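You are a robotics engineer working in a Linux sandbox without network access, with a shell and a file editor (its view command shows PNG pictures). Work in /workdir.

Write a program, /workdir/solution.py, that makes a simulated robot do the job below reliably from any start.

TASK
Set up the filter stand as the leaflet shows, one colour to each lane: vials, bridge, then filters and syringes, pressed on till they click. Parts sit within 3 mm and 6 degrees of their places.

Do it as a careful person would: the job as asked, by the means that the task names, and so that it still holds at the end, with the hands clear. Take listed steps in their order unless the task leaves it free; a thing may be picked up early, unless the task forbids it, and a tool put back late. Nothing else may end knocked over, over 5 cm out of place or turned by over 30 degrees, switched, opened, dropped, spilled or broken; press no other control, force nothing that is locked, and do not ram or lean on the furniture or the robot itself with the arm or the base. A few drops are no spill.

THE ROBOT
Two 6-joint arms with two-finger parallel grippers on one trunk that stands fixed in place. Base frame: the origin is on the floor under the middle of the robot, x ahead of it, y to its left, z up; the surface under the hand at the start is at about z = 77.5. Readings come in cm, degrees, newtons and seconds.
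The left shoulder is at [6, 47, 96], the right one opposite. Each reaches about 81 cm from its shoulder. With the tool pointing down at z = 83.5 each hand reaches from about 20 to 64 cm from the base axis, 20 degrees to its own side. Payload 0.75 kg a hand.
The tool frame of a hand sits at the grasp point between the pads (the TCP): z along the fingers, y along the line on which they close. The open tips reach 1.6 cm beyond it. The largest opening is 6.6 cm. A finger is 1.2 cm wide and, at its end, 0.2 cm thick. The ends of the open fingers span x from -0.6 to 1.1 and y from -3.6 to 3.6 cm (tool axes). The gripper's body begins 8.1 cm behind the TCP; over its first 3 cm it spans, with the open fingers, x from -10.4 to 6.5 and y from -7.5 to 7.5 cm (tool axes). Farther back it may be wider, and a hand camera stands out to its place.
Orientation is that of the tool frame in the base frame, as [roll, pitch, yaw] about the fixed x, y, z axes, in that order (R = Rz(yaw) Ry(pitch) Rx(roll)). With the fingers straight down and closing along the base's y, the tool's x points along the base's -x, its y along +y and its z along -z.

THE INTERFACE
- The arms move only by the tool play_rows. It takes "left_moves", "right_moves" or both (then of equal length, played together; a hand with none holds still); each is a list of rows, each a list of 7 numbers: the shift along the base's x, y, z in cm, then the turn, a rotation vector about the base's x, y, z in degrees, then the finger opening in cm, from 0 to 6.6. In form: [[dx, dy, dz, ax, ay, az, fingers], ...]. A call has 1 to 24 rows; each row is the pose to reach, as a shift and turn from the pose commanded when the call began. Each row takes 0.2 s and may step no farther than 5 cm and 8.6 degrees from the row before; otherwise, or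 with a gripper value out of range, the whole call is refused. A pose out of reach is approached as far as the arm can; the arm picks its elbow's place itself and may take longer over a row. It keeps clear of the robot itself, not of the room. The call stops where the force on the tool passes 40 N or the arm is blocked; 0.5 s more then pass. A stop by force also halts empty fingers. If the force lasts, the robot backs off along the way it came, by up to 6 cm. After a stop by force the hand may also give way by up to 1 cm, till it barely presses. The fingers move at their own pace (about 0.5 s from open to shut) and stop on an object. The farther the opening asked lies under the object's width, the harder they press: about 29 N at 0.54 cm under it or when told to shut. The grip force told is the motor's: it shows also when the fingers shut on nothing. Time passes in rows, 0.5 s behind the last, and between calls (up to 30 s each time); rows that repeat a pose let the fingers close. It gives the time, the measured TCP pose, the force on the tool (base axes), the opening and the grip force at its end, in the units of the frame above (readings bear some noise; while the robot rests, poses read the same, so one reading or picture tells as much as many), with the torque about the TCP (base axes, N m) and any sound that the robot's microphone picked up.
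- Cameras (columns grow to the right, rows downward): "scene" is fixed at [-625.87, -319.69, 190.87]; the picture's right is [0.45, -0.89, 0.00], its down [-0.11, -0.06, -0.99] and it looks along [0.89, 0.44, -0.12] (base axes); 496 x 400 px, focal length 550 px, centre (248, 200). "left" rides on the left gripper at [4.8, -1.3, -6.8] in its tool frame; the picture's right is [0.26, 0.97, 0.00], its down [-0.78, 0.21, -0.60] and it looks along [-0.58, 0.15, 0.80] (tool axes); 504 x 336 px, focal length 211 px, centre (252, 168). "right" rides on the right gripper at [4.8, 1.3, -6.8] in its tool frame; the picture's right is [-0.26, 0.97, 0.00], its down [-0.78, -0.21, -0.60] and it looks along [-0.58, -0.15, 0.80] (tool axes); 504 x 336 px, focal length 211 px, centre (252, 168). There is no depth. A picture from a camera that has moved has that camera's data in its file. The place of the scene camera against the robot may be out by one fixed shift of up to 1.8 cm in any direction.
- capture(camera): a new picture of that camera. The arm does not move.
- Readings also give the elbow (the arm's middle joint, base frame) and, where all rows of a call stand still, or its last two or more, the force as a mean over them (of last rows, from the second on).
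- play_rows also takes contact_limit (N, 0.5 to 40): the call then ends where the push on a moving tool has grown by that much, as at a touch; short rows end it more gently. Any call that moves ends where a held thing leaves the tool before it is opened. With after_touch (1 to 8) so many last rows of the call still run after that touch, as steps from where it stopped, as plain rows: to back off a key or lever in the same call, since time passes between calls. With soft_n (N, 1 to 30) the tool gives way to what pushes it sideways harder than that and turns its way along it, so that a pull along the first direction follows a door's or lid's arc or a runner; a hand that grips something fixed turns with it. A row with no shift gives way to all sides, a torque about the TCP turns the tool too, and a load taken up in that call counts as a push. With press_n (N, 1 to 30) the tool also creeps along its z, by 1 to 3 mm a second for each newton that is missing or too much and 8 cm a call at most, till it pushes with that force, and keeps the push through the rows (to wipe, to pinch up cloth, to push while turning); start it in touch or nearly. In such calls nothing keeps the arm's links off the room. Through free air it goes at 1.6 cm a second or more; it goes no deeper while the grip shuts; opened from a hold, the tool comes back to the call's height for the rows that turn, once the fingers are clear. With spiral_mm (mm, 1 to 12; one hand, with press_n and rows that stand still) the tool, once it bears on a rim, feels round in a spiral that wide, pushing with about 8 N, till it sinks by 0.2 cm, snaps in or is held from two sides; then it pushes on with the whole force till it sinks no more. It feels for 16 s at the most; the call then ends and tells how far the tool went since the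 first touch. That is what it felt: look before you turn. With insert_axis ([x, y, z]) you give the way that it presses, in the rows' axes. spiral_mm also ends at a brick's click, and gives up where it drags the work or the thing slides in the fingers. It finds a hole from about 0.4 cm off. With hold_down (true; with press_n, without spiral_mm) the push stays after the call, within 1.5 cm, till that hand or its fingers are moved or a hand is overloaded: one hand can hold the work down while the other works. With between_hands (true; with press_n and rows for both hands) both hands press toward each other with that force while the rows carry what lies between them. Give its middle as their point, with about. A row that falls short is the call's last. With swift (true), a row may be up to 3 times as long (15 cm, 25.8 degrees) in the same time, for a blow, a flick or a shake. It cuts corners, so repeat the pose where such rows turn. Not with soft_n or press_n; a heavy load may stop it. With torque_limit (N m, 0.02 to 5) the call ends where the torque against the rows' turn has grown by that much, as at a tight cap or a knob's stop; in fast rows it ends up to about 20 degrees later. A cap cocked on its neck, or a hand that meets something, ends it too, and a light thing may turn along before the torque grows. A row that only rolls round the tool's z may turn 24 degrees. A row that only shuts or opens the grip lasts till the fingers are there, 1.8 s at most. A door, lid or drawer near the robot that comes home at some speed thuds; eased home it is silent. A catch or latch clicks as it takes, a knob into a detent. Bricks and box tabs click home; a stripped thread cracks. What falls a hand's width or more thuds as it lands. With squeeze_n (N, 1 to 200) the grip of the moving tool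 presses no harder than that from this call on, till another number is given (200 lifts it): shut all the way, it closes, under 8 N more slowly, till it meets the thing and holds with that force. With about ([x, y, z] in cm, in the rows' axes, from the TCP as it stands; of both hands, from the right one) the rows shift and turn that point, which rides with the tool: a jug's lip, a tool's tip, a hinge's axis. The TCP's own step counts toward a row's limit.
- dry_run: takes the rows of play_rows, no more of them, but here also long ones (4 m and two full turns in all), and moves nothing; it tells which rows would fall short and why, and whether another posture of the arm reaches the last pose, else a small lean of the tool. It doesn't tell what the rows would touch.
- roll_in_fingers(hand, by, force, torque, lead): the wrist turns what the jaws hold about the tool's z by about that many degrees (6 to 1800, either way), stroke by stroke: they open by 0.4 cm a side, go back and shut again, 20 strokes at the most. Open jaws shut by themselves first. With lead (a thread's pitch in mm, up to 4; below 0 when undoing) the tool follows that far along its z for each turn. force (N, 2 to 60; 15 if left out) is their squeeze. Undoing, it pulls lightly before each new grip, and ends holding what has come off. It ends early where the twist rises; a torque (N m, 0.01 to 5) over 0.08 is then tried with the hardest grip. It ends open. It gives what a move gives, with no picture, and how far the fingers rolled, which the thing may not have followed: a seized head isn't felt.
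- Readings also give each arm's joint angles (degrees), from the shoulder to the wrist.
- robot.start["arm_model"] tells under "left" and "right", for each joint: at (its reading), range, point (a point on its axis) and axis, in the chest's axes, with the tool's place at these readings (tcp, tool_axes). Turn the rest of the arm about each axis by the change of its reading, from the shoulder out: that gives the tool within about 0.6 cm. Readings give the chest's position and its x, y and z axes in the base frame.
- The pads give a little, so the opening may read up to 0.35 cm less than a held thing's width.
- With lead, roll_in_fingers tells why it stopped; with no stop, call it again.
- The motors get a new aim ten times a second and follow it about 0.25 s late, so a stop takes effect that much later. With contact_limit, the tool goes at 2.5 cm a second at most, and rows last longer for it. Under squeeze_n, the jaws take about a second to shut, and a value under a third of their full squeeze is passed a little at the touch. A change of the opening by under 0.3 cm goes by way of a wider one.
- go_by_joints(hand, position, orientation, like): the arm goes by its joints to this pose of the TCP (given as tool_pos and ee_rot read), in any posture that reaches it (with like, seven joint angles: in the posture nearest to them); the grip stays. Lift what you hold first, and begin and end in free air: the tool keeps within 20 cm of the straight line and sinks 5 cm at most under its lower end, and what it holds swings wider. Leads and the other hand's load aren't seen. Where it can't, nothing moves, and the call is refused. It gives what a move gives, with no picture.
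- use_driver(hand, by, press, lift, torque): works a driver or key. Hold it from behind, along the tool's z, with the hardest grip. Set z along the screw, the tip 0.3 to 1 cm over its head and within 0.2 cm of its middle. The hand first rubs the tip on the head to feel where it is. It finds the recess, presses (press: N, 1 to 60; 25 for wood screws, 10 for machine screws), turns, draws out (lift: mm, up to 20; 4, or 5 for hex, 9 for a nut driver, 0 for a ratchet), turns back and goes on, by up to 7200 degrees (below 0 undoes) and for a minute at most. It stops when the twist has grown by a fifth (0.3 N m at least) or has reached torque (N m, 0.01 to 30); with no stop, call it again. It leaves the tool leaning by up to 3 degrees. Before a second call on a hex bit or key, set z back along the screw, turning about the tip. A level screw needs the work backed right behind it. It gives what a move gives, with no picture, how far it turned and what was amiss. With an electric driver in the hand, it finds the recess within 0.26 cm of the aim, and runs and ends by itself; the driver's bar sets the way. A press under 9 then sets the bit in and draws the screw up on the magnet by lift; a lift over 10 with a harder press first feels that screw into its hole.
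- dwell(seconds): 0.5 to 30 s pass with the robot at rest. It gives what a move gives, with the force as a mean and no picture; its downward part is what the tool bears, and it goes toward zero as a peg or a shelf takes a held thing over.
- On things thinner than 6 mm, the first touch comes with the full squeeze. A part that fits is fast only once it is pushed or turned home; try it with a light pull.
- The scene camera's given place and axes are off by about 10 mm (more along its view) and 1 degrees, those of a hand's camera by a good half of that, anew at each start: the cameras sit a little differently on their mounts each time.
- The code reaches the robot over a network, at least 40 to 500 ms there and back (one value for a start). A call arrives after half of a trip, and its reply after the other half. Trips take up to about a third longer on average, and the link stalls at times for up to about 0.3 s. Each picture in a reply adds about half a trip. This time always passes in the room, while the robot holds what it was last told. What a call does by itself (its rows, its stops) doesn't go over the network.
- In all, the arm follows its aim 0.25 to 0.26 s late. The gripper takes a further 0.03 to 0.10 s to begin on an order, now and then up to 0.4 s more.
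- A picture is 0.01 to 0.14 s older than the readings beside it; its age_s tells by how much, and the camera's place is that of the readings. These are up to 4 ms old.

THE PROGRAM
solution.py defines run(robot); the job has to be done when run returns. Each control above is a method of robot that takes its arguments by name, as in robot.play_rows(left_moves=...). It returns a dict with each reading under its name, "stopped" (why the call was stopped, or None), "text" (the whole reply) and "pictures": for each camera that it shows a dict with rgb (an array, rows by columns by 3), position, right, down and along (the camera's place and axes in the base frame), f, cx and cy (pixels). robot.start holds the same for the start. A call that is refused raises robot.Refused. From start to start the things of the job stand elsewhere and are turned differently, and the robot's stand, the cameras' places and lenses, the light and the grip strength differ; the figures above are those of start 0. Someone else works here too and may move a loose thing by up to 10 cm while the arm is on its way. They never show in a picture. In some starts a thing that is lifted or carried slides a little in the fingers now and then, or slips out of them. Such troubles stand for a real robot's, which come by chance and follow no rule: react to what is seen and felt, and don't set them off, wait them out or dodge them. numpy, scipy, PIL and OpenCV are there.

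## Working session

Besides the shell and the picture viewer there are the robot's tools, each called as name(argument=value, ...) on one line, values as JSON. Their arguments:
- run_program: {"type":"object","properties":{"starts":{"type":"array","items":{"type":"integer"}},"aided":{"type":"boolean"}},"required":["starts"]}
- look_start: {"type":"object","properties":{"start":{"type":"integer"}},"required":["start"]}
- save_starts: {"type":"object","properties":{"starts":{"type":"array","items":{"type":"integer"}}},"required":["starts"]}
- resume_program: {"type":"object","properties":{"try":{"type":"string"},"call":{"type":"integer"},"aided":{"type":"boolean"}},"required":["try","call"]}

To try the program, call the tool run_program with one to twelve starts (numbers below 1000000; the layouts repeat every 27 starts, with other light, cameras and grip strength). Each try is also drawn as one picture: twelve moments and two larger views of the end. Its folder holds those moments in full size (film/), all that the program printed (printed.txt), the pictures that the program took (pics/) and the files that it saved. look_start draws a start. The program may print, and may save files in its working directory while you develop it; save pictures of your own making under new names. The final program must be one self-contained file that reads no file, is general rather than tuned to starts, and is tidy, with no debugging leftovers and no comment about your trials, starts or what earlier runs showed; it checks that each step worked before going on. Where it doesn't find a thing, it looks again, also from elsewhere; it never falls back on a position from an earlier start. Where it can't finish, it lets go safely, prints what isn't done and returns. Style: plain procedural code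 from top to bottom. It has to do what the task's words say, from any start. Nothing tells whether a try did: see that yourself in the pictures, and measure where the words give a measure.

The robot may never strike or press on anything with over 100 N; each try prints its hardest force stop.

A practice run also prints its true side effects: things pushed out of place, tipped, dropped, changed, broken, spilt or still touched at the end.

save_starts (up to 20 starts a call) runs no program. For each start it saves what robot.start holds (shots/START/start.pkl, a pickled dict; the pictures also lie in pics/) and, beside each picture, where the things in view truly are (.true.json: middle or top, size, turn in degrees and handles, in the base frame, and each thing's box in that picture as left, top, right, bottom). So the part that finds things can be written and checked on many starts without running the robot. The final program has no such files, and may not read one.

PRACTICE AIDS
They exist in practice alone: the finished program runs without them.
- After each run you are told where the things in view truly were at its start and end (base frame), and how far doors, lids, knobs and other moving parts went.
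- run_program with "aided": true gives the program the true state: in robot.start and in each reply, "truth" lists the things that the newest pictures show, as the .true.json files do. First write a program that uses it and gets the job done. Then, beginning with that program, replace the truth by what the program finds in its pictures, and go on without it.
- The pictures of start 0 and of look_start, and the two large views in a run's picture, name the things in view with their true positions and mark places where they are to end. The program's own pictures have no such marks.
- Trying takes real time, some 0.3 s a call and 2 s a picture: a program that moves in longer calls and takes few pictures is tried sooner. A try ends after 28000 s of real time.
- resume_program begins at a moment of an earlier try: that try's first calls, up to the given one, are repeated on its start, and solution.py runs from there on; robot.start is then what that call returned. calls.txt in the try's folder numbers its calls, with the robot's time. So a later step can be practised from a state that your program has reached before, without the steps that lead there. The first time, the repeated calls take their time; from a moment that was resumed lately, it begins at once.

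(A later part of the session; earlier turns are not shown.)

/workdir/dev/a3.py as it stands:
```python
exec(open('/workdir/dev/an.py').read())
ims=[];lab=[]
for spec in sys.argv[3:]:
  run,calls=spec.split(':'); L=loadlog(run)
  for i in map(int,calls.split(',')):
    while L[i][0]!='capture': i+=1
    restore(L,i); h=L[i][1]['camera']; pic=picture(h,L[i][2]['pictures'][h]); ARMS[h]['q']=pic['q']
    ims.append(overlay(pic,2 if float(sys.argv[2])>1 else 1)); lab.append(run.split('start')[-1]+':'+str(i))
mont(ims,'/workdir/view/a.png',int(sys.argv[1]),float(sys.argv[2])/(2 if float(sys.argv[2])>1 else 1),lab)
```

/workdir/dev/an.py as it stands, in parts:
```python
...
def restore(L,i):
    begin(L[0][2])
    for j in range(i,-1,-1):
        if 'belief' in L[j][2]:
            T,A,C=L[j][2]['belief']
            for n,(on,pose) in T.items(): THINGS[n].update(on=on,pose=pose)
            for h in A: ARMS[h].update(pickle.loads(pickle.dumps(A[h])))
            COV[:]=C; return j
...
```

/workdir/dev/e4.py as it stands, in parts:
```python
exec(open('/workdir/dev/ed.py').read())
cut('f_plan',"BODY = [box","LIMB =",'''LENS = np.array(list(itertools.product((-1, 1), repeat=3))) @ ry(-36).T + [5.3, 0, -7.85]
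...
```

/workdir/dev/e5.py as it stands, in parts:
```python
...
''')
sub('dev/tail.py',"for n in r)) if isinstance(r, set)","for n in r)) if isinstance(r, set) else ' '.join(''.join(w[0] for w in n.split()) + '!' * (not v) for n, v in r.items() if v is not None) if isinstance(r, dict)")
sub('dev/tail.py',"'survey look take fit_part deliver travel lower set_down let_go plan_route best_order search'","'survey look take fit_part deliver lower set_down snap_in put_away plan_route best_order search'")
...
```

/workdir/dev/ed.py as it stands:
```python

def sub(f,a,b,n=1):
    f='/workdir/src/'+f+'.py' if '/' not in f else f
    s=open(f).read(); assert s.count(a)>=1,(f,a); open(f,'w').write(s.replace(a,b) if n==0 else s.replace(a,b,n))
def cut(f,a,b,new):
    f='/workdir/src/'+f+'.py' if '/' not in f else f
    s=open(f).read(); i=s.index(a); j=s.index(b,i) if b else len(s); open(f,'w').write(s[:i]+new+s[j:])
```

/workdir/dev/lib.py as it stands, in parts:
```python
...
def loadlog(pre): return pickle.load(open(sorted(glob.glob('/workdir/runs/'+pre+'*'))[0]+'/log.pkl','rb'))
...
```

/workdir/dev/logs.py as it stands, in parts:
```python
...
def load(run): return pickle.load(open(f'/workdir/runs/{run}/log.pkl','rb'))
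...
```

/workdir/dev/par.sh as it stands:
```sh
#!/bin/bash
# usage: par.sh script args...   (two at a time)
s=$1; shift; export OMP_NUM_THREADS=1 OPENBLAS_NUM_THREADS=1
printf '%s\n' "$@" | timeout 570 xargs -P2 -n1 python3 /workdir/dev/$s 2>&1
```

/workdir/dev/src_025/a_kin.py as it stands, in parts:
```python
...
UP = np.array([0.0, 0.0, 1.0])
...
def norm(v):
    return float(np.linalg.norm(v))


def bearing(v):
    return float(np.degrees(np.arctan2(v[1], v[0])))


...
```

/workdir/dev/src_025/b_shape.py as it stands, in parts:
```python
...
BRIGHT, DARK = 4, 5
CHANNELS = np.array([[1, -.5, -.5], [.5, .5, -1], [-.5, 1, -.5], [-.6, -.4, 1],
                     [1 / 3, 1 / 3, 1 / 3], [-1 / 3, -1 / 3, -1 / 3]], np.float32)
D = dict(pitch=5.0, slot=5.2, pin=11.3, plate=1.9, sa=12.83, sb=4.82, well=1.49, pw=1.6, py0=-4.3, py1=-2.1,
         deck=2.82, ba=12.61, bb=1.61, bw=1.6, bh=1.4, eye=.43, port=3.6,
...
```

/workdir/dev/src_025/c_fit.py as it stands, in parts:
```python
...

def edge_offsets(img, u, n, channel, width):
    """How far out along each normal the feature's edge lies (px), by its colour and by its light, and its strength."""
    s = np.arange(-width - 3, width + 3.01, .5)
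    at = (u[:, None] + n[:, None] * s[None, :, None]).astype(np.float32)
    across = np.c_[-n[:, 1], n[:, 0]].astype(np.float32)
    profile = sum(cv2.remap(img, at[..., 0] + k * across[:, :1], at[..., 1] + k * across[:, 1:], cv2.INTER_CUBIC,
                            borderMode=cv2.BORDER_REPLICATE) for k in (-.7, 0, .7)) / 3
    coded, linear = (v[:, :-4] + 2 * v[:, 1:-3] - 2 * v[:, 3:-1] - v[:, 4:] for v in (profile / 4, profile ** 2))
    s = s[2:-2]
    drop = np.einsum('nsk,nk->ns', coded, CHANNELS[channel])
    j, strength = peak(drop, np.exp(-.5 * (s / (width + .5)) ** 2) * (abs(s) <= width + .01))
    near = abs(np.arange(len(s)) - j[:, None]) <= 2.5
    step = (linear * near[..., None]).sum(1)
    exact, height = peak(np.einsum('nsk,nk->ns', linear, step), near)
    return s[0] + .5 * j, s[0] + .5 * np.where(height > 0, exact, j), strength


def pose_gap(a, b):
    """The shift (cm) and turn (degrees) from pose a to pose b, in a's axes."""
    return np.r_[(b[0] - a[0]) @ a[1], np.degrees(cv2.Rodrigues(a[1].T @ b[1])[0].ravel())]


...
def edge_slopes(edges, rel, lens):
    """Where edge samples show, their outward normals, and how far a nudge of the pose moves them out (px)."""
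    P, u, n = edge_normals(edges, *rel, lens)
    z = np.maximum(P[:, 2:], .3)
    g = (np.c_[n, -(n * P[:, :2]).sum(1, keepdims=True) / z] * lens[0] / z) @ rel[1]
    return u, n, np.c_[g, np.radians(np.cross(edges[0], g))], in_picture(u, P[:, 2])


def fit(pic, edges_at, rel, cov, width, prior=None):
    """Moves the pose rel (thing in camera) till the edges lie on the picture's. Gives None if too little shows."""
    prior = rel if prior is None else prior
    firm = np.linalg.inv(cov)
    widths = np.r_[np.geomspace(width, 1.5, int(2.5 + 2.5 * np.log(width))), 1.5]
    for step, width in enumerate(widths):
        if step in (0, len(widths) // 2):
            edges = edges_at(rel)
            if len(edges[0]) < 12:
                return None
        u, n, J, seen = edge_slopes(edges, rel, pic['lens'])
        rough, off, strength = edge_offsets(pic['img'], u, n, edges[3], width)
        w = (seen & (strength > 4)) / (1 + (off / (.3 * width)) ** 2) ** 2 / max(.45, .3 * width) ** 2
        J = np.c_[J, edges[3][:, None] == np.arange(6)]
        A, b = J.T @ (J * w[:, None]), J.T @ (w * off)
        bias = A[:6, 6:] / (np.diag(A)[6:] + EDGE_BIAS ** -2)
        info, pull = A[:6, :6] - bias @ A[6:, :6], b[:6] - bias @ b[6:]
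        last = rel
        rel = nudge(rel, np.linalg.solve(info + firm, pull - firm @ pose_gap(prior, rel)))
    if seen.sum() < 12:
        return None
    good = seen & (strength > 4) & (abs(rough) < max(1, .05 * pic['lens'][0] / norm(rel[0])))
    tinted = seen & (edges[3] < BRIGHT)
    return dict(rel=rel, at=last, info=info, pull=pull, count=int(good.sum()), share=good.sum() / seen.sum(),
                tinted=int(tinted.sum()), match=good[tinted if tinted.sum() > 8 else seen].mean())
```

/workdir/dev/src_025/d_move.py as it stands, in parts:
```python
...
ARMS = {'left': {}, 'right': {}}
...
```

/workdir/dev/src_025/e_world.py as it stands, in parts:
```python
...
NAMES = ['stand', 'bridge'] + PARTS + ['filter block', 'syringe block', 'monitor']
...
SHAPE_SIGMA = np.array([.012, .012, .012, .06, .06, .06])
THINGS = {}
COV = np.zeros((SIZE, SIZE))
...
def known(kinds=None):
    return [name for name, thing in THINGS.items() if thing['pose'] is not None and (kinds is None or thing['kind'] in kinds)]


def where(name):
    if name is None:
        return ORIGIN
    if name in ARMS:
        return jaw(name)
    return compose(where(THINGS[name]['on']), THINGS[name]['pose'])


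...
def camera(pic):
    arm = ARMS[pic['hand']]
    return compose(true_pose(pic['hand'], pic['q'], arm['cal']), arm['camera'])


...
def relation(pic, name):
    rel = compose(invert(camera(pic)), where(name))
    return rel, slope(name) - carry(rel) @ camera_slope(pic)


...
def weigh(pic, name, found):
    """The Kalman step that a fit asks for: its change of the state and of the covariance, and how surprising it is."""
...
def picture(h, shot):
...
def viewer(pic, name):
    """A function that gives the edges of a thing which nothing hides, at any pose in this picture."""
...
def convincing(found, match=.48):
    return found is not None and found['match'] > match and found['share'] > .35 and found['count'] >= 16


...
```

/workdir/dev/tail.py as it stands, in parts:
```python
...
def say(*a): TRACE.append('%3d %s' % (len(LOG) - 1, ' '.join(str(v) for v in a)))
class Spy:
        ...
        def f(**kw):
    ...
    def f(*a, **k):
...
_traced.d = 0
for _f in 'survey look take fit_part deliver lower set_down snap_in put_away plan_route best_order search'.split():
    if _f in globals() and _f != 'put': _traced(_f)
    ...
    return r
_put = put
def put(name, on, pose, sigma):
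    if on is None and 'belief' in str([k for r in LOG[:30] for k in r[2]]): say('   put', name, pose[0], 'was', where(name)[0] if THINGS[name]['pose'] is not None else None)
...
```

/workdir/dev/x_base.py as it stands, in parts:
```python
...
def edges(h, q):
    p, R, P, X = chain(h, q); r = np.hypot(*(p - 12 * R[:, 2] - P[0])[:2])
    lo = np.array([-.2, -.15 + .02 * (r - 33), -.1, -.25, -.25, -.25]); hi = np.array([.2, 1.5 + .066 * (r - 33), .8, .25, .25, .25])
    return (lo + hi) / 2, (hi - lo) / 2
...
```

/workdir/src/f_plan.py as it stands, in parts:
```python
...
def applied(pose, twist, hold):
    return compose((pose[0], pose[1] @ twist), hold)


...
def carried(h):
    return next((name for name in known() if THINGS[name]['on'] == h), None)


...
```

View /workdir/view/a.png

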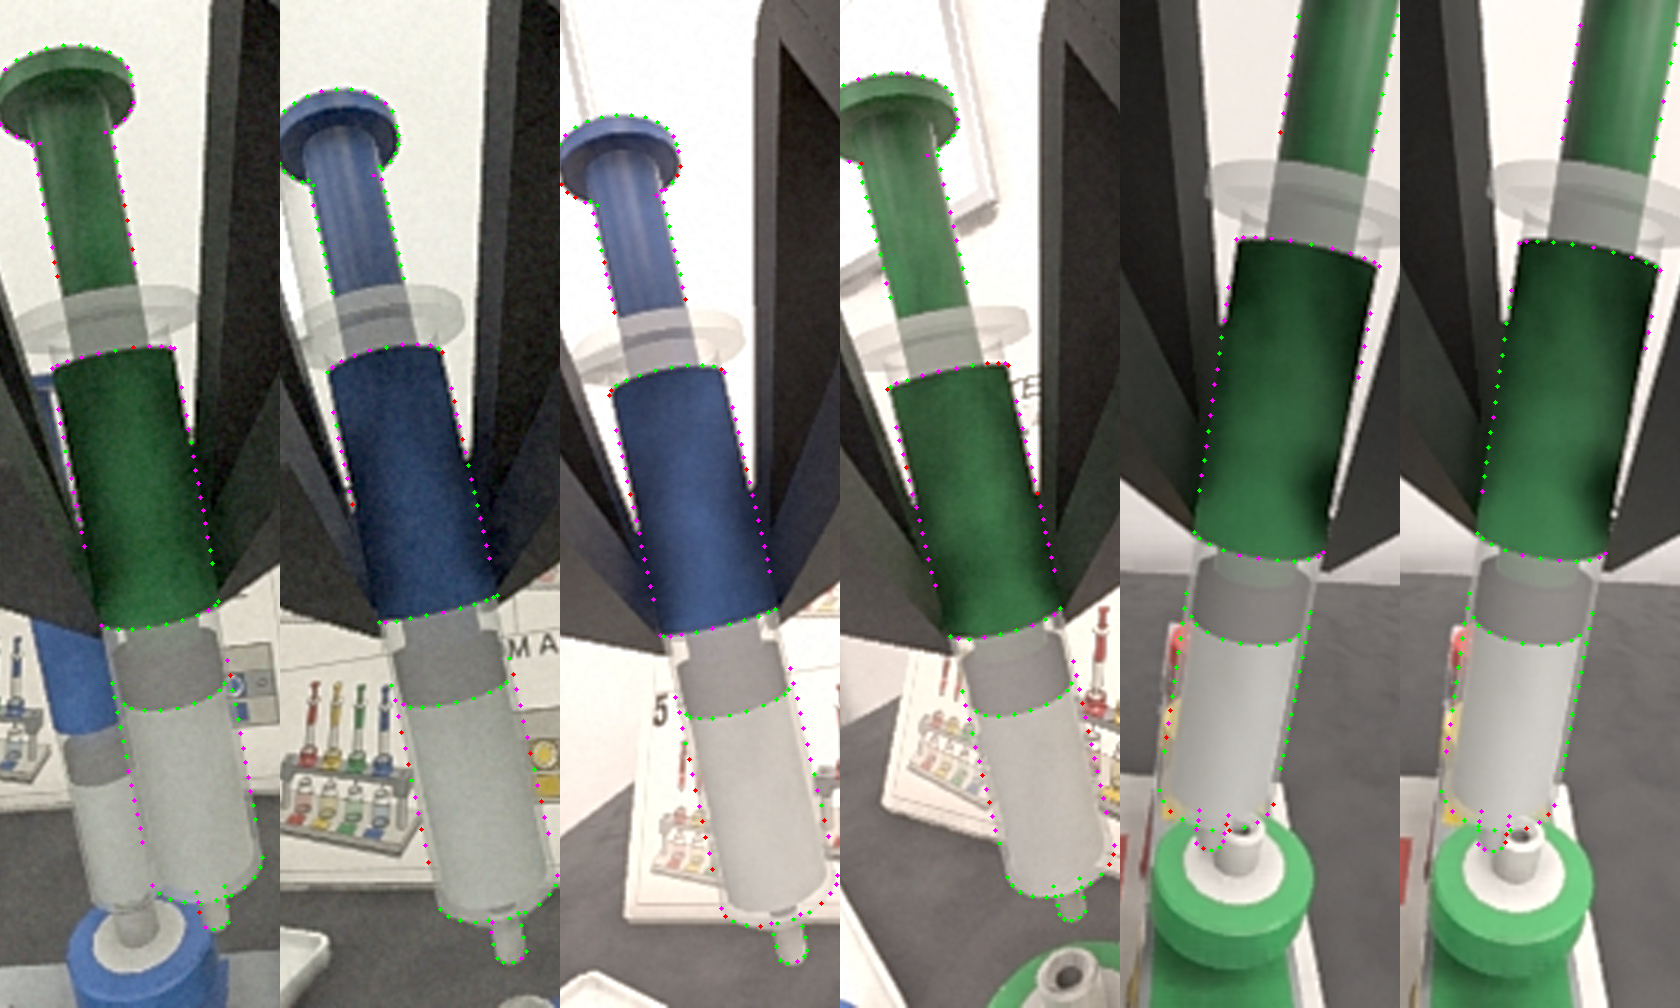

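```bash
cd /workdir && cat > dev/e6.py <<'EOF'
exec(open('/workdir/dev/ed.py').read())
sub('c_fit','def edge_offsets(img, u, n, channel, width):','def edge_offsets(img, u, n, mix, width):')
sub('c_fit','coded, CHANNELS[channel])','coded, mix)')
sub('c_fit','def fit(pic, edges_at, rel, cov, width, prior=None):','def fit(pic, edges_at, rel, cov, width, prior=None, shade=0.0):')
sub('c_fit',"edge_offsets(pic['img'], u, n, edges[3], width)","edge_offsets(pic['img'], u, n, CHANNELS[edges[3]] - shade / 3 * (edges[3] < BRIGHT)[:, None], width)")
EOF
python3 dev/e6.py; cat > dev/d6.py <<'EOF'
exec(open('/workdir/dev/an.py').read())
import collections
rows=[]
for run in sys.argv[1:]:
    L=loadlog('027_start'+run); cnt=collections.Counter()
    for i in range(30,len(L)):
        if L[i][0]!='capture' or 'belief' not in L[i][2]: continue
        restore(L,i); h=L[i][1]['camera']; name=carried(h)
        names=[n for n in known(['syringe']) if THINGS[n]['on'] and THINGS[n]['on'] not in ARMS]+([name] if name else [])
        pic=None
        for name in names:
            key=name,THINGS[name]['on'] in ARMS; cnt[key]+=1
            if cnt[key]>5: continue
            pic=pic or picture(h,L[i][2]['pictures'][h]); ARMS[h]['q']=pic['q']
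            rel,H=relation(pic,name); cov=H@COV@H.T+np.diag(SHAPE_SIGMA**2)+np.diag([.05,.05,.05,1,1,0])**2; ea=viewer(pic,name)
            if len(ea(rel)[0])<24: continue
            F=[fit(pic,ea,rel,cov,5,shade=s) for s in (0,.2,.4)]
            if all(F): rows.append((run,i,THINGS[name]['kind'],key[1],[f['match'] for f in F],[f['share'] for f in F],[pose_gap(F[0]['rel'],f['rel']) for f in F[1:]]))
pickle.dump(rows,open('/tmp/d6_%s.pkl'%sys.argv[1],'wb'))
EOF
dev/par.sh d6.py 109 112 114 115 116 118 119 121 122 127 131 134; python3 - <<'EOF'
import pickle,glob,numpy as np
np.set_printoptions(precision=2,suppress=True,linewidth=200)
R=[r for f in glob.glob('/tmp/d6_*.pkl') for r in pickle.load(open(f,'rb'))]
for k in ('vial','bridge','filter','syringe'):
  for held in (True,False):
    S=[r for r in R if r[2]==k and r[3]==held]
    if not S: continue
    M=np.array([r[4] for r in S]);Sh=np.array([r[5] for r in S]);G=np.array([r[6] for r in S])
    print(k,held,len(S),'fail',((M<=.48)|(Sh<=.35)).sum(0),'match p5',np.percentile(M,5,axis=0),'med',np.median(M,0),'share p5',np.percentile(Sh,5,axis=0),'gap p90',np.percentile(abs(G[:,1]),90,axis=0))
print([(r[0],r[1],r[2],r[3],np.round(r[4][2],2),np.round(r[5][2],2)) for r in R if r[4][2]<.5 or r[5][2]<.37])
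EOF
```

```text
vial True 123 fail [23  0  0] match p5 [0.34 0.57 0.66] med [0.61 0.76 0.78] share p5 [0.34 0.57 0.66] gap p90 [0.01 0.02 0.02 0.29 0.17 0.  ]
bridge True 50 fail [0 0 0] match p5 [0.74 0.69 0.69] med [0.89 0.86 0.81] share p5 [0.69 0.66 0.65] gap p90 [0.01 0.01 0.01 0.16 0.04 0.01]
filter True 99 fail [0 0 0] match p5 [0.62 0.65 0.62] med [0.78 0.77 0.76] share p5 [0.62 0.65 0.62] gap p90 [0.01 0.01 0.01 0.16 0.14 0.  ]
syringe True 143 fail [76  4  2] match p5 [0.13 0.57 0.56] med [0.45 0.75 0.77] share p5 [0.32 0.54 0.54] gap p90 [0.01 0.01 0.   0.24 0.15 0.  ]
syringe False 33 fail [2 0 0] match p5 [0.49 0.68 0.66] med [0.74 0.85 0.87] share p5 [0.49 0.68 0.66] gap p90 [0.01 0.01 0.   0.15 0.09 0.  ]
[('127', 312, 'syringe', True, np.float64(0.49), np.float64(0.42)), ('127', 316, 'syringe', True, np.float64(0.48), np.float64(0.41)), ('127', 318, 'syringe', True, np.float64(0.42), np.float64(0.37)), ('127', 320, 'syringe', True, np.float64(0.41), np.float64(0.33)), ('134', 475, 'syringe', False, np.float64(0.49), np.float64(0.49))]
```

```bash
cd /workdir && for s in 122 127; do echo "=== $s"; awk '/syringe/{f=1} f' runs/027_start$s/trace.txt | cut -c1-150 | uniq -f2 | grep -v "^ *[0-9]* *\(take\|fit_part\|snap_in\|deliver\) [lr].*[a-z0-9]$" | head -42; done
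```

```text
=== 122
464  plan_route red syringe -> [np.float64(10.680753938845761), 'right', 1]
464  plan_route green syringe -> [np.float64(1.540663738914345), 'right', 0]
464  plan_route blue syringe -> [np.float64(7.115864605683969), 'right', 0]
464  plan_route yellow syringe -> [np.float64(8.027769041854512), 'right', 0]
464  plan_route red syringe -> [np.float64(13.64961453804722), 'right', 1]
464  plan_route blue syringe -> [np.float64(1.0241494059855039), 'right', 0]
464  plan_route yellow syringe -> [np.float64(13.919444548843355), 'right', 3]
464  plan_route red syringe -> [np.float64(13.64961453804722), 'right', 1]
464  plan_route yellow syringe -> [np.float64(7.404336012049766), 'right', 1]
464  plan_route red syringe -> [np.float64(13.00070518318822), 'right', 3]
464  plan_route yellow syringe -> [np.float64(7.404336012049766), 'right', 1]
464  plan_route red syringe -> [np.float64(10.757116578680305), 'right', 1]
464  plan_route green syringe -> [np.float64(4.109359662759048), 'right', 1]
464  plan_route yellow syringe -> [np.float64(3.377395624559008), 'right', 1]
464  plan_route red syringe -> [np.float64(13.00070518318822), 'right', 3]
464  plan_route green syringe -> [np.float64(6.086656662552578), 'right', 0]
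464 best_order -> ['green syringe', 'blue syringe', 'yellow syringe', 'red syringe']
464 deliver green syringe
464  plan_route green syringe -> [np.float64(1.540663738914345), 'right', 0]
466   look right green syringe -> rs ys gs bs sb
468   look right green syringe -> rs ys! gs! bs! sb
469  take -> False
469 deliver -> None
469 best_order
469  plan_route red syringe -> [np.float64(10.60301895071317), 'right', 1]
469  plan_route green syringe -> [np.float64(2.0354232535802064), 'right', 2]
469  plan_route blue syringe -> [np.float64(7.303115313461081), 'right', 0]
469  plan_route yellow syringe -> [np.float64(7.971759231937432), 'right', 0]
469  plan_route red syringe -> [np.float64(13.588270847561224), 'right', 1]
469  plan_route blue syringe -> [np.float64(1.0247956149126216), 'right', 0]
469  plan_route yellow syringe -> [np.float64(14.03192178907007), 'right', 3]
469  plan_route red syringe -> [np.float64(13.588270847561224), 'right', 1]
469  plan_route yellow syringe -> [np.float64(7.411723372408673), 'right', 1]
469  plan_route red syringe -> [np.float64(13.023611452850572), 'right', 3]
469  plan_route yellow syringe -> [np.float64(7.411723372408673), 'right', 1]
469  plan_route red syringe -> [np.float64(10.685571913434671), 'right', 1]
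469  plan_route green syringe -> [np.float64(4.1118463867779065), 'right', 1]
469  plan_route yellow syringe -> [np.float64(3.360620559722266), 'right', 1]
469  plan_route red syringe -> [np.float64(13.023611452850572), 'right', 3]
469  plan_route green syringe -> [np.float64(6.166993531917609), 'right', 1]
469  plan_route red syringe -> [np.float64(14.10683702994375), 'right', 3]
469  plan_route green syringe -> [np.float64(2.0354232535802064), 'right', 2]
=== 127
287  plan_route yellow syringe -> [np.float64(7.258158209162476), 'right', 0]
287  plan_route green syringe -> [np.float64(4.187076412226763), 'right', 0]
287  plan_route red syringe -> [np.float64(5.2875746559437875), 'right', 0]
287  plan_route blue syringe -> [np.float64(6.701088331568347), 'right', 0]
287  plan_route yellow syringe -> [np.float64(7.258158209162476), 'right', 0]
287  plan_route blue syringe -> [np.float64(5.672583466024057), 'right', 1]
287  plan_route red syringe -> [np.float64(5.2875746559437875), 'right', 0]
287  plan_route yellow syringe -> [np.float64(8.772868570119961), 'right', 1]
287  plan_route blue syringe -> [np.float64(5.672583466024057), 'right', 1]
287  plan_route yellow syringe -> [np.float64(1.074821653907861), 'right', 0]
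287  plan_route red syringe -> [np.float64(5.2875746559437875), 'right', 0]
287  plan_route red syringe -> [np.float64(1.131126505116377), 'right', 2]
287 best_order -> ['green syringe', 'blue syringe', 'yellow syringe', 'red syringe']
287 deliver green syringe
287  plan_route green syringe -> [np.float64(4.187076412226763), 'right', 0]
289   look right green syringe -> rs ys gs bs sb
291   look right green syringe -> rs ys gs! bs sb
292  take -> False
292 deliver -> None
292 best_order
292  plan_route yellow syringe -> [np.float64(7.047393196733161), 'right', 0]
292  plan_route green syringe -> [np.float64(4.544844890663333), 'right', 2]
292  plan_route red syringe -> [np.float64(5.275207193391983), 'right', 0]
292  plan_route blue syringe -> [np.float64(7.142117612615109), 'right', 0]
292  plan_route yellow syringe -> [np.float64(7.047393196733161), 'right', 0]
292  plan_route blue syringe -> [np.float64(5.618631775848649), 'right', 1]
292  plan_route red syringe -> [np.float64(5.275207193391983), 'right', 0]
292  plan_route yellow syringe -> [np.float64(8.86727099791393), 'right', 1]
292  plan_route blue syringe -> [np.float64(5.618631775848649), 'right', 1]
292  plan_route yellow syringe -> [np.float64(1.0804741345798419), 'right', 0]
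292  plan_route red syringe -> [np.float64(5.275207193391983), 'right', 0]
292  plan_route red syringe -> [np.float64(1.132510923681492), 'right', 2]
292 best_order -> ['green syringe', 'blue syringe', 'yellow syringe', 'red syringe']
292 deliver green syringe
292  plan_route green syringe -> [np.float64(4.544844890663333), 'right', 2]
293   look right green syringe -> rs ys gs bs sb
295   look right green syringe -> rs ys gs! bs sb
296  take -> False
296 deliver -> None
296 best_order
296  plan_route yellow syringe -> [np.float64(7.064800322075008), 'right', 0]
296  plan_route green syringe -> [np.float64(8.075161846218723), 'right', 0]
```

```bash
cd /workdir && cp dev/src_025/c_fit.py src/c_fit.py && python3 - <<'EOF'
exec(open('/workdir/dev/ed.py').read())
cut('b_shape','CHANNELS =','D = dict','''CHANNELS = np.array([[.92, -.58, -.58], [.42, .42, -1.08], [-.58, .92, -.58], [-.68, -.48, .92],
                     [1 / 3, 1 / 3, 1 / 3], [-1 / 3, -1 / 3, -1 / 3]], np.float32)
''')
sub('dev/tail.py',"set_down snap_in put_away plan_route best_order search","set_down snap_in put_away search")
sub('dev/tail.py',"_put = put\n","""_take = take
def take(h, name, twist, hold):
    g = applied(where(name), twist, hold); say('  plan', h, name, 'at', where(name)[0], 'tilt %.0f az %.0f' % (np.degrees(np.arccos(-g[1][2, 2])), bearing(np.cross(g[1][:, 1], UP))))
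    return _take(h, name, twist, hold)
_put = put
""")
EOF
python3 dev/a3.py 3 1.0 027_start122:466,468 027_start127:291,312,316,320; grep -n "put \|FAILED" runs/027_start*/trace.txt | awk -F: '{c[$1]++; if(c[$1]<=6) print}' | cut -c10-140
```

```text
start109/trace.txt:272:358    travel FAILED right [ 55.4  -39.82  89.64]
start109/trace.txt:274:360    travel FAILED right [ 51.52 -38.11  89.66]
start109/trace.txt:276:362    travel FAILED right [ 53.51 -43.24  92.16]
start109/trace.txt:331:434    travel FAILED right [ 51.58 -38.19  89.7 ]
start109/trace.txt:333:436    travel FAILED right [ 55.47 -39.88  89.69]
start109/trace.txt:487:661    travel FAILED left [ 42.   2. 110.]
start112/trace.txt:332:482    travel FAILED left [ 42.   2. 110.]
start112/trace.txt:337:491    travel FAILED right [ 42.  -2. 110.]
start112/trace.txt:358:528    travel FAILED left [ 42.   2. 110.]
start112/trace.txt:363:537    travel FAILED right [ 42.  -2. 110.]
start112/trace.txt:486:833    travel FAILED left [ 42.   2. 110.]
start112/trace.txt:491:842    travel FAILED right [ 42.  -2. 110.]
start114/trace.txt:587:676    travel FAILED left [ 42.   2. 110.]
start114/trace.txt:592:685    travel FAILED right [ 42.  -2. 110.]
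start115/trace.txt:342:479    travel FAILED left [ 42.   2. 110.]
start115/trace.txt:347:488    travel FAILED right [ 42.  -2. 110.]
start115/trace.txt:368:525    travel FAILED left [ 42.   2. 110.]
start115/trace.txt:373:534    travel FAILED right [ 42.  -2. 110.]
start116/trace.txt:752:755    travel FAILED right [ 42.  -2. 110.]
start116/trace.txt:757:764    travel FAILED left [ 42.   2. 110.]
start116/trace.txt:781:808    travel FAILED right [ 42.  -2. 110.]
start116/trace.txt:786:817    travel FAILED left [ 42.   2. 110.]
start116/trace.txt:810:861    travel FAILED right [ 42.  -2. 110.]
start116/trace.txt:815:870    travel FAILED left [ 42.   2. 110.]
start118/trace.txt:355:452    travel FAILED right [ 42.  -2. 110.]
start118/trace.txt:360:461    travel FAILED left [ 42.   2. 110.]
start118/trace.txt:384:504    travel FAILED right [ 42.  -2. 110.]
start118/trace.txt:389:513    travel FAILED left [ 42.   2. 110.]
start118/trace.txt:413:556    travel FAILED right [ 42.  -2. 110.]
start118/trace.txt:418:565    travel FAILED left [ 42.   2. 110.]
start119/trace.txt:641:951    travel FAILED left [ 42.   2. 110.]
start119/trace.txt:646:960    travel FAILED right [ 42.  -2. 110.]
start119/trace.txt:667:997    travel FAILED left [ 42.   2. 110.]
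start119/trace.txt:672:1006    travel FAILED right [ 42.  -2. 110.]
start121/trace.txt:360:516    travel FAILED left [ 42.   2. 110.]
start121/trace.txt:365:525    travel FAILED right [ 42.  -2. 110.]
start121/trace.txt:386:562    travel FAILED left [ 42.   2. 110.]
start121/trace.txt:391:571    travel FAILED right [ 42.  -2. 110.]
start134/trace.txt:464:570    travel FAILED right [ 42.  -2. 110.]
start134/trace.txt:469:579    travel FAILED left [ 42.   2. 110.]
start134/trace.txt:493:622    travel FAILED right [ 42.  -2. 110.]
start134/trace.txt:498:631    travel FAILED left [ 42.   2. 110.]
start134/trace.txt:522:674    travel FAILED right [ 42.  -2. 110.]
start134/trace.txt:527:683    travel FAILED left [ 42.   2. 110.]
```

View /workdir/view/a.png

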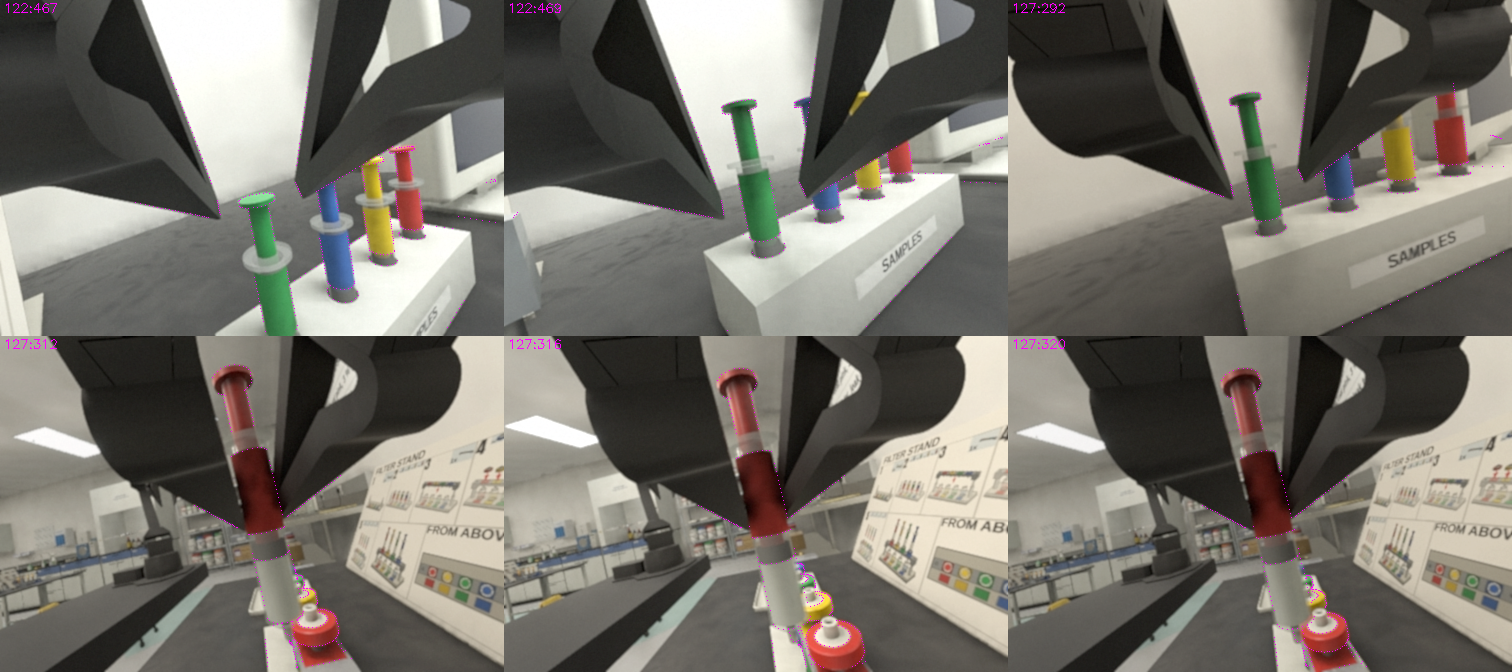

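```bash
cd /workdir && cat > dev/r1.py <<'EOF'
# replay: track every thing in every logged look, from the belief just after that look
exec(open('/workdir/dev/an.py').read())
import collections
rows=[]; tag=sys.argv[1]; L=loadlog(tag); cnt=collections.Counter()
for i in range(30,min(len(L),560)):
    if L[i][0]!='capture' or 'belief' not in L[i][2]: continue
    restore(L,i); h=L[i][1]['camera']; pic=picture(h,L[i][2]['pictures'][h]); ARMS[h]['q']=pic['q']
    for name in known():
        if name=='monitor' or norm(where(name)[0]-camera(pic)[0])>40: continue
        rel,H=relation(pic,name); cov=H@COV@H.T+np.diag(SHAPE_SIGMA**2)+np.diag([.03,.03,.03,.3,.3,0])**2; ea=viewer(pic,name); n=len(ea(rel)[0])
        if n<24: continue
        f=fit(pic,ea,rel,cov,4)
        if f: rows.append((tag[-3:],i,name,THINGS[name]['on'] in ARMS,n,norm(where(name)[0]-camera(pic)[0]),f['match'],f['share'],f['count'],convincing(f)))
pickle.dump(rows,open('/tmp/r1_%s.pkl'%tag,'wb'))
EOF
cat > dev/r2.py <<'EOF'
import pickle,glob,numpy as np,collections
np.set_printoptions(precision=2,suppress=True,linewidth=200)
R=[r for f in glob.glob('/tmp/r1_*.pkl') for r in pickle.load(open(f,'rb'))]
for k in ('stand','vial','bridge','filter','syringe','block'):
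  for held in (True,False):
   for big in (True,False):
    S=[r for r in R if r[2].split()[-1]==k and r[3]==held and (r[4]>=50)==big]
    if not S: continue
    print(k,'held' if held else '','big' if big else 'small',len(S),'fail',sum(not r[9] for r in S),'match p1,5,50',np.percentile([r[6] for r in S],[1,5,50]),'share',np.percentile([r[7] for r in S],[1,5,50]),dict(collections.Counter(r[0] for r in S if not r[9])))
print([(r[0],r[1],''.join(w[0] for w in r[2].split())+'*'*r[3],round(float(r[6]),2)) for r in R if not r[9] and r[4]>=50 and r[5]<25][::3][:60])
EOF
rm -f /tmp/r1_*; dev/par.sh r1.py $(ls runs | grep ^027); python3 dev/r2.py
```

```text
stand  big 416 fail 12 match p1,5,50 [0.43 0.54 0.77] share [0.53 0.61 0.76] {'121': 6, '127': 1, '119': 3, '122': 2}
stand  small 124 fail 3 match p1,5,50 [0.32 0.56 0.9 ] share [0.49 0.65 0.89] {'109': 1, '122': 2}
vial held big 187 fail 2 match p1,5,50 [0.5  0.56 0.76] share [0.5  0.56 0.76] {'122': 2}
vial held small 46 fail 2 match p1,5,50 [0.56 0.61 0.73] share [0.56 0.61 0.73] {'119': 2}
vial  big 614 fail 2 match p1,5,50 [0.5  0.57 0.72] share [0.5  0.57 0.72] {'116': 1, '112': 1}
vial  small 384 fail 25 match p1,5,50 [0.46 0.51 0.7 ] share [0.46 0.51 0.7 ] {'131': 2, '115': 3, '116': 2, '109': 3, '121': 3, '114': 1, '127': 3, '119': 1, '118': 1, '122': 6}
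bridge held big 126 fail 0 match p1,5,50 [0.64 0.74 0.9 ] share [0.67 0.68 0.82] {}
bridge  big 335 fail 1 match p1,5,50 [0.51 0.64 0.85] share [0.49 0.59 0.79] {'134': 1}
bridge  small 139 fail 10 match p1,5,50 [0.28 0.59 0.88] share [0.28 0.58 0.79] {'131': 1, '115': 3, '114': 1, '134': 5}
filter held big 92 fail 0 match p1,5,50 [0.6  0.63 0.77] share [0.6  0.63 0.77] {}
filter  big 1079 fail 50 match p1,5,50 [0.07 0.49 0.69] share [0.07 0.49 0.69] {'115': 1, '116': 5, '109': 2, '121': 7, '114': 5, '112': 19, '118': 4, '134': 4, '122': 3}
filter  small 439 fail 56 match p1,5,50 [0.   0.39 0.69] share [0.   0.39 0.69] {'131': 1, '116': 4, '109': 1, '121': 11, '114': 3, '127': 2, '119': 8, '112': 15, '118': 9, '122': 2}
syringe held big 493 fail 67 match p1,5,50 [0.09 0.32 0.67] share [0.13 0.3  0.62] {'115': 26, '127': 8, '112': 13, '134': 20}
syringe held small 1 fail 0 match p1,5,50 [0.63 0.63 0.63] share [0.64 0.64 0.64] {}
syringe  big 802 fail 23 match p1,5,50 [0.43 0.54 0.75] share [0.43 0.54 0.75] {'116': 1, '109': 1, '127': 2, '119': 6, '118': 9, '134': 1, '122': 3}
syringe  small 569 fail 32 match p1,5,50 [0.11 0.51 0.77] share [0.11 0.51 0.77] {'116': 7, '109': 1, '114': 2, '127': 4, '119': 8, '118': 5, '134': 3, '122': 2}
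block  big 632 fail 17 match p1,5,50 [0.05 0.57 0.83] share [0.05 0.57 0.83] {'109': 1, '127': 1, '118': 10, '134': 4, '122': 1}
block  small 207 fail 10 match p1,5,50 [0.14 0.51 0.85] share [0.14 0.51 0.85] {'115': 1, '109': 5, '127': 1, '118': 2, '122': 1}
[('115', 393, 'bs*', 0.45), ('115', 399, 'bs*', 0.41), ('115', 405, 'bs*', 0.37), ('115', 411, 'bs*', 0.4), ('115', 417, 'bs*', 0.38), ('115', 423, 'bs*', 0.45), ('115', 429, 'bs*', 0.36), ('115', 435, 'bs*', 0.33), ('115', 441, 'bs*', 0.37), ('109', 395, 'ys', 0.46), ('121', 196, 's', 0.47), ('114', 482, 'bf', 0.05), ('114', 554, 'bf', 0.04), ('127', 318, 'rs*', 0.43), ('127', 324, 'rs*', 0.36), ('127', 330, 'rs*', 0.45), ('119', 189, 's', 0.44), ('112', 349, 'bf', 0.1), ('112', 382, 'bf', 0.03), ('112', 423, 'bs*', 0.1), ('112', 429, 'bs*', 0.08), ('112', 435, 'bs*', 0.11), ('112', 441, 'bs*', 0.07), ('112', 550, 'bf', 0.03), ('118', 467, 'sb', 0.01), ('118', 519, 'sb', 0.0), ('134', 475, 'gs*', 0.47), ('134', 503, 'gs*', 0.29), ('134', 509, 'gs*', 0.16), ('134', 515, 'gs*', 0.29), ('134', 521, 'gs*', 0.35), ('134', 527, 'gs*', 0.28), ('134', 531, 'sb', 0.02), ('134', 535, 'gs*', 0.32), ('122', 208, 's', 0.44)]
```

```bash
cd /workdir && cat > dev/d5.py <<'EOF'
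exec(open('/workdir/dev/an.py').read())
ims=[]
for spec in sys.argv[1:]:
    run,i,ab=spec.split(':'); i=int(i); name=[n for n in NAMES if ''.join(w[0] for w in n.split())==ab][0]
    L=loadlog(run); restore(L,i); h=L[i][1]['camera']; pic=picture(h,L[i][2]['pictures'][h]); ARMS[h]['q']=pic['q']
    rel,H=relation(pic,name); cov=H@COV@H.T+np.diag(SHAPE_SIGMA**2); ea=viewer(pic,name)
    f=fit(pic,ea,rel,cov,8); print(run,i,{k:np.round(f[k],2).item() for k in('count','share','tinted','match')},pose_gap(rel,f['rel']),weigh(pic,name,f)[2],np.sqrt(np.diag(cov)))
    E=ea(f['rel']); u,n,J,seen=edge_slopes(E,f['rel'],pic['lens']); rough,off,st=edge_offsets(pic['img'],u,n,E[3],1.5)
    c=(u.min(0)+u.max(0))/2; s=min(4,480/(np.ptp(u,axis=0).max()+20)); M=np.array([[-s,0,250+s*c[0]],[0,-s,250+s*c[1]]])
    im=cv2.warpAffine(cv2.cvtColor((255*(pic['img']/255.)**.7).astype(np.uint8),cv2.COLOR_RGB2BGR),M,(500,500),flags=cv2.INTER_CUBIC)
    for p,r,k in zip(u@M[:,:2].T+M[:,2],rough,st): cv2.circle(im,(int(p[0]),int(p[1])),1,(255,0,255) if k<=4 else (0,0,255) if abs(r)>1 else (0,255,0),-1)
    cv2.putText(im,spec[9:],(4,14),0,.5,(255,0,255)); ims.append(im)
while len(ims)%3: ims.append(0*ims[0])
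cv2.imwrite('view/a.png',np.vstack([np.hstack(ims[k:k+3]) for k in range(0,len(ims),3)]))
EOF
python3 dev/d5.py 027_start115:405:bs 027_start127:324:rs 027_start134:509:gs 027_start112:429:bs 027_start121:196:s 027_start122:469:gs
```

```text
027_start115 405 {'count': 59, 'share': 0.38, 'tinted': 98, 'match': 0.38} [ 0.43 -0.12  0.   -1.1  -4.79  0.01] 0.014097884541699074 [ 5.53  1.63  2.41 14.89 47.97  0.08]
027_start127 324 {'count': 44, 'share': 0.33, 'tinted': 78, 'match': 0.41} [-0.06  0.08 -0.01  0.39  0.26 -0.  ] 0.01652780411293921 [ 2.38  1.1   1.    8.86 18.93  0.09]
027_start134 509 {'count': 32, 'share': 0.28, 'tinted': 65, 'match': 0.34} [ 0.06  0.01 -0.06 -0.63 -0.3  -0.  ] 0.11827777637587876 [ 2.63  0.77  1.12  6.9  22.32  0.08]
027_start112 429 {'count': 30, 'share': 0.28, 'tinted': 77, 'match': 0.22} [ 0.53 -0.34  0.01 -3.05 -1.69 -0.  ] 0.3266603667044749 [ 2.72  0.8   1.12  6.89 22.33  0.08]
027_start121 196 {'count': 40, 'share': 0.6, 'tinted': 43, 'match': 0.53} [ 0.06 -0.   -0.    0.01 -0.07  0.02] 1.6531280030355315 [0.04 0.03 0.05 0.17 0.16 0.15]
027_start122 469 {'count': 70, 'share': 0.81, 'tinted': 86, 'match': 0.81} [-0.02  0.01  0.03 -0.03 -0.03  0.05] 1.3638847401194605 [0.03 0.04 0.02 0.16 0.15 0.31]
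```

View /workdir/view/a.png

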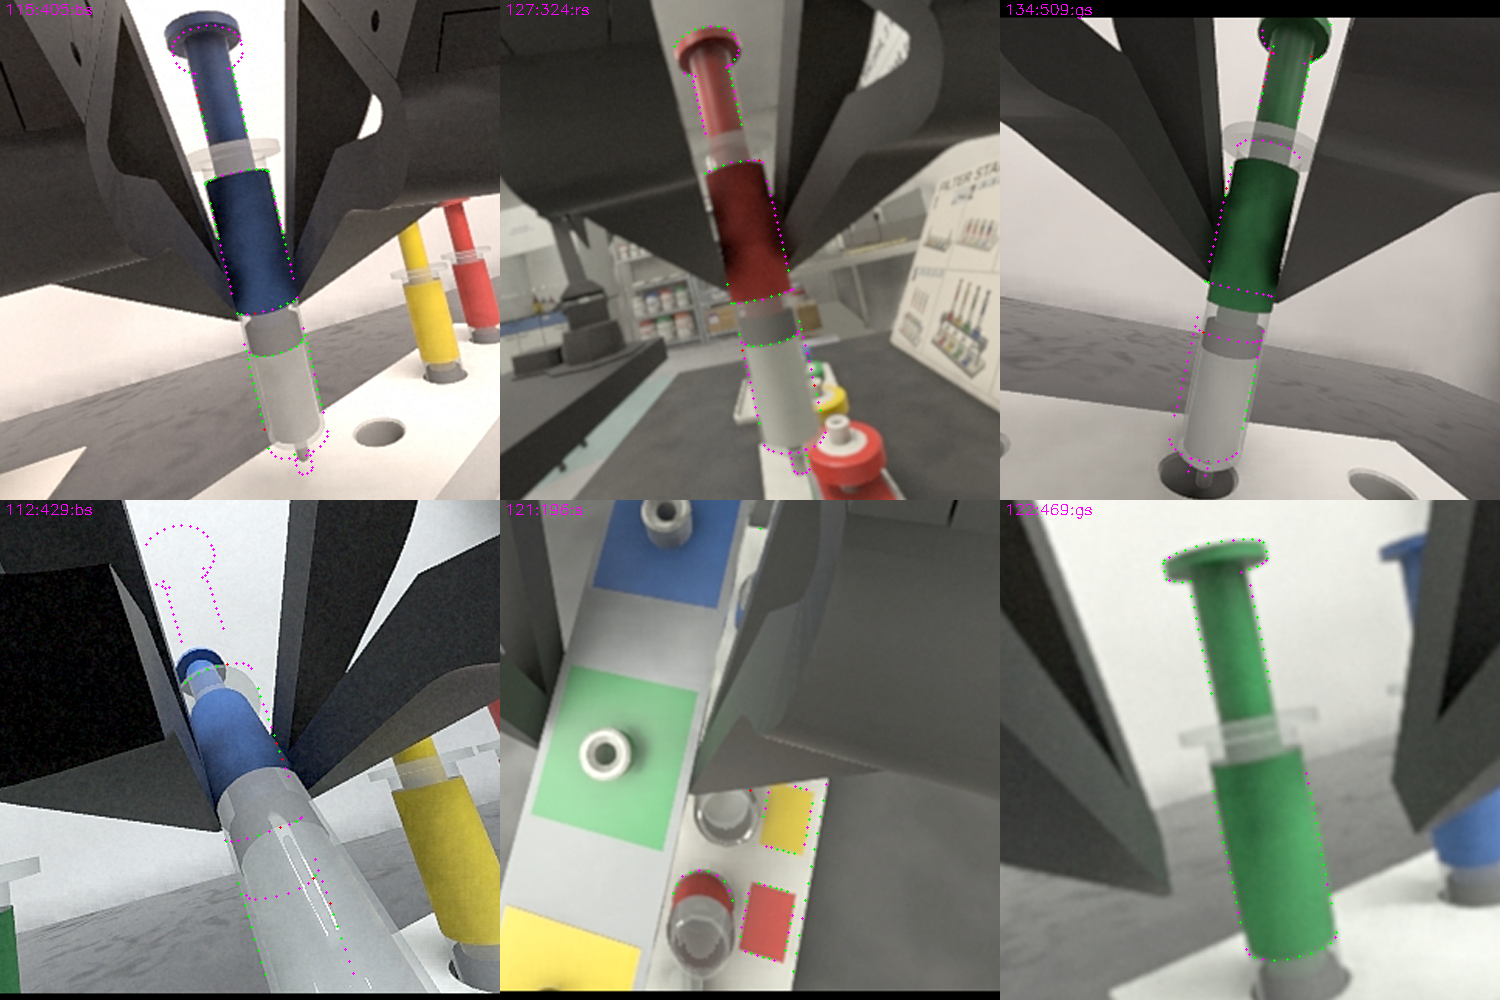

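```bash
cd /workdir && for s in 112 114 119; do echo "== $s"; grep -n -B5 -A14 "pop" runs/027_start$s/trace.txt | grep -v "plan_route\|best_order" | cut -d- -f2- | cut -c1-110 | head -24; done
```

```text
== 112
293  fit_part right blue syringe
295   look right stand -> bf bs
297   look right blue syringe -> bs
298   snap_in right blue syringe 0.67
298    lower right blue syringe 1.27
248:309    !! play_rows None snap, pop 
309    lower -> True
310    lower right blue syringe 1.27 -> False
323   snap_in -> False
325   look right stand -> b rf yf bf! bs
327   look right stand -> bs
329   look right stand -> bs
331   look right blue syringe -> bs
332   snap_in right blue syringe 0.67
332    lower right blue syringe 1.27 -> False
346   snap_in -> False
348   look right stand -> bf! bs
350   look right stand -> yf gf bf! bs
352   look right stand -> gf bf! bs
353   search stand
-
548  fit_part right green syringe
549   look right stand -> b rf gf bf! gs
551   look right green syringe -> gs
== 114
447  fit_part right blue syringe
449   look right stand -> b rf yf gf bf bs
451   look right blue syringe -> bs
452   snap_in right blue syringe 0.67
452    lower right blue syringe 1.27
503:465    !! play_rows None snap, pop 
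465    lower -> True
466    lower right blue syringe 1.27 -> False
479   snap_in -> False
481   look right stand -> b rf yf gf bf! bs
483   look right stand -> bs
485   look right stand -> bs
487   look right blue syringe -> bs
488   snap_in right blue syringe 0.67
488    lower right blue syringe 1.27 -> False
500   snap_in -> False
502   look right stand -> b rf yf gf bf! bs
504   look right stand -> bs
506   look right stand -> bs
508   look right blue syringe -> bs
== 119
697  fit_part right yellow syringe
698   look right stand -> s b yf gf bf ys gs sb
700   look right yellow syringe -> b yf gf bf ys
701   snap_in right yellow syringe 0.67
701    lower right yellow syringe 1.27
541:710    !! play_rows None snap, pop 
710    lower -> True
711    lower right yellow syringe 1.27 -> False
719   snap_in -> False
721   look right stand -> s b yf! gf bf ys gs bs sb
723   look right stand -> s! bv! yf! gf ys bs sb
725   look right stand -> s b! bv! yf! bf ys bs sb
727   look right yellow syringe -> b! yf! gf bf ys sb
728   snap_in right yellow syringe 0.67
728    lower right yellow syringe 1.27 -> False
746   snap_in -> False
748   look right stand -> s b bv yf! gf bf ys gs sb
750   look right stand -> s b! bv! yf! gf ys bs sb
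752   look right stand -> s b bv! yf! gf bf ys bs sb
754   look right yellow syringe -> b yf! gf bf ys
```

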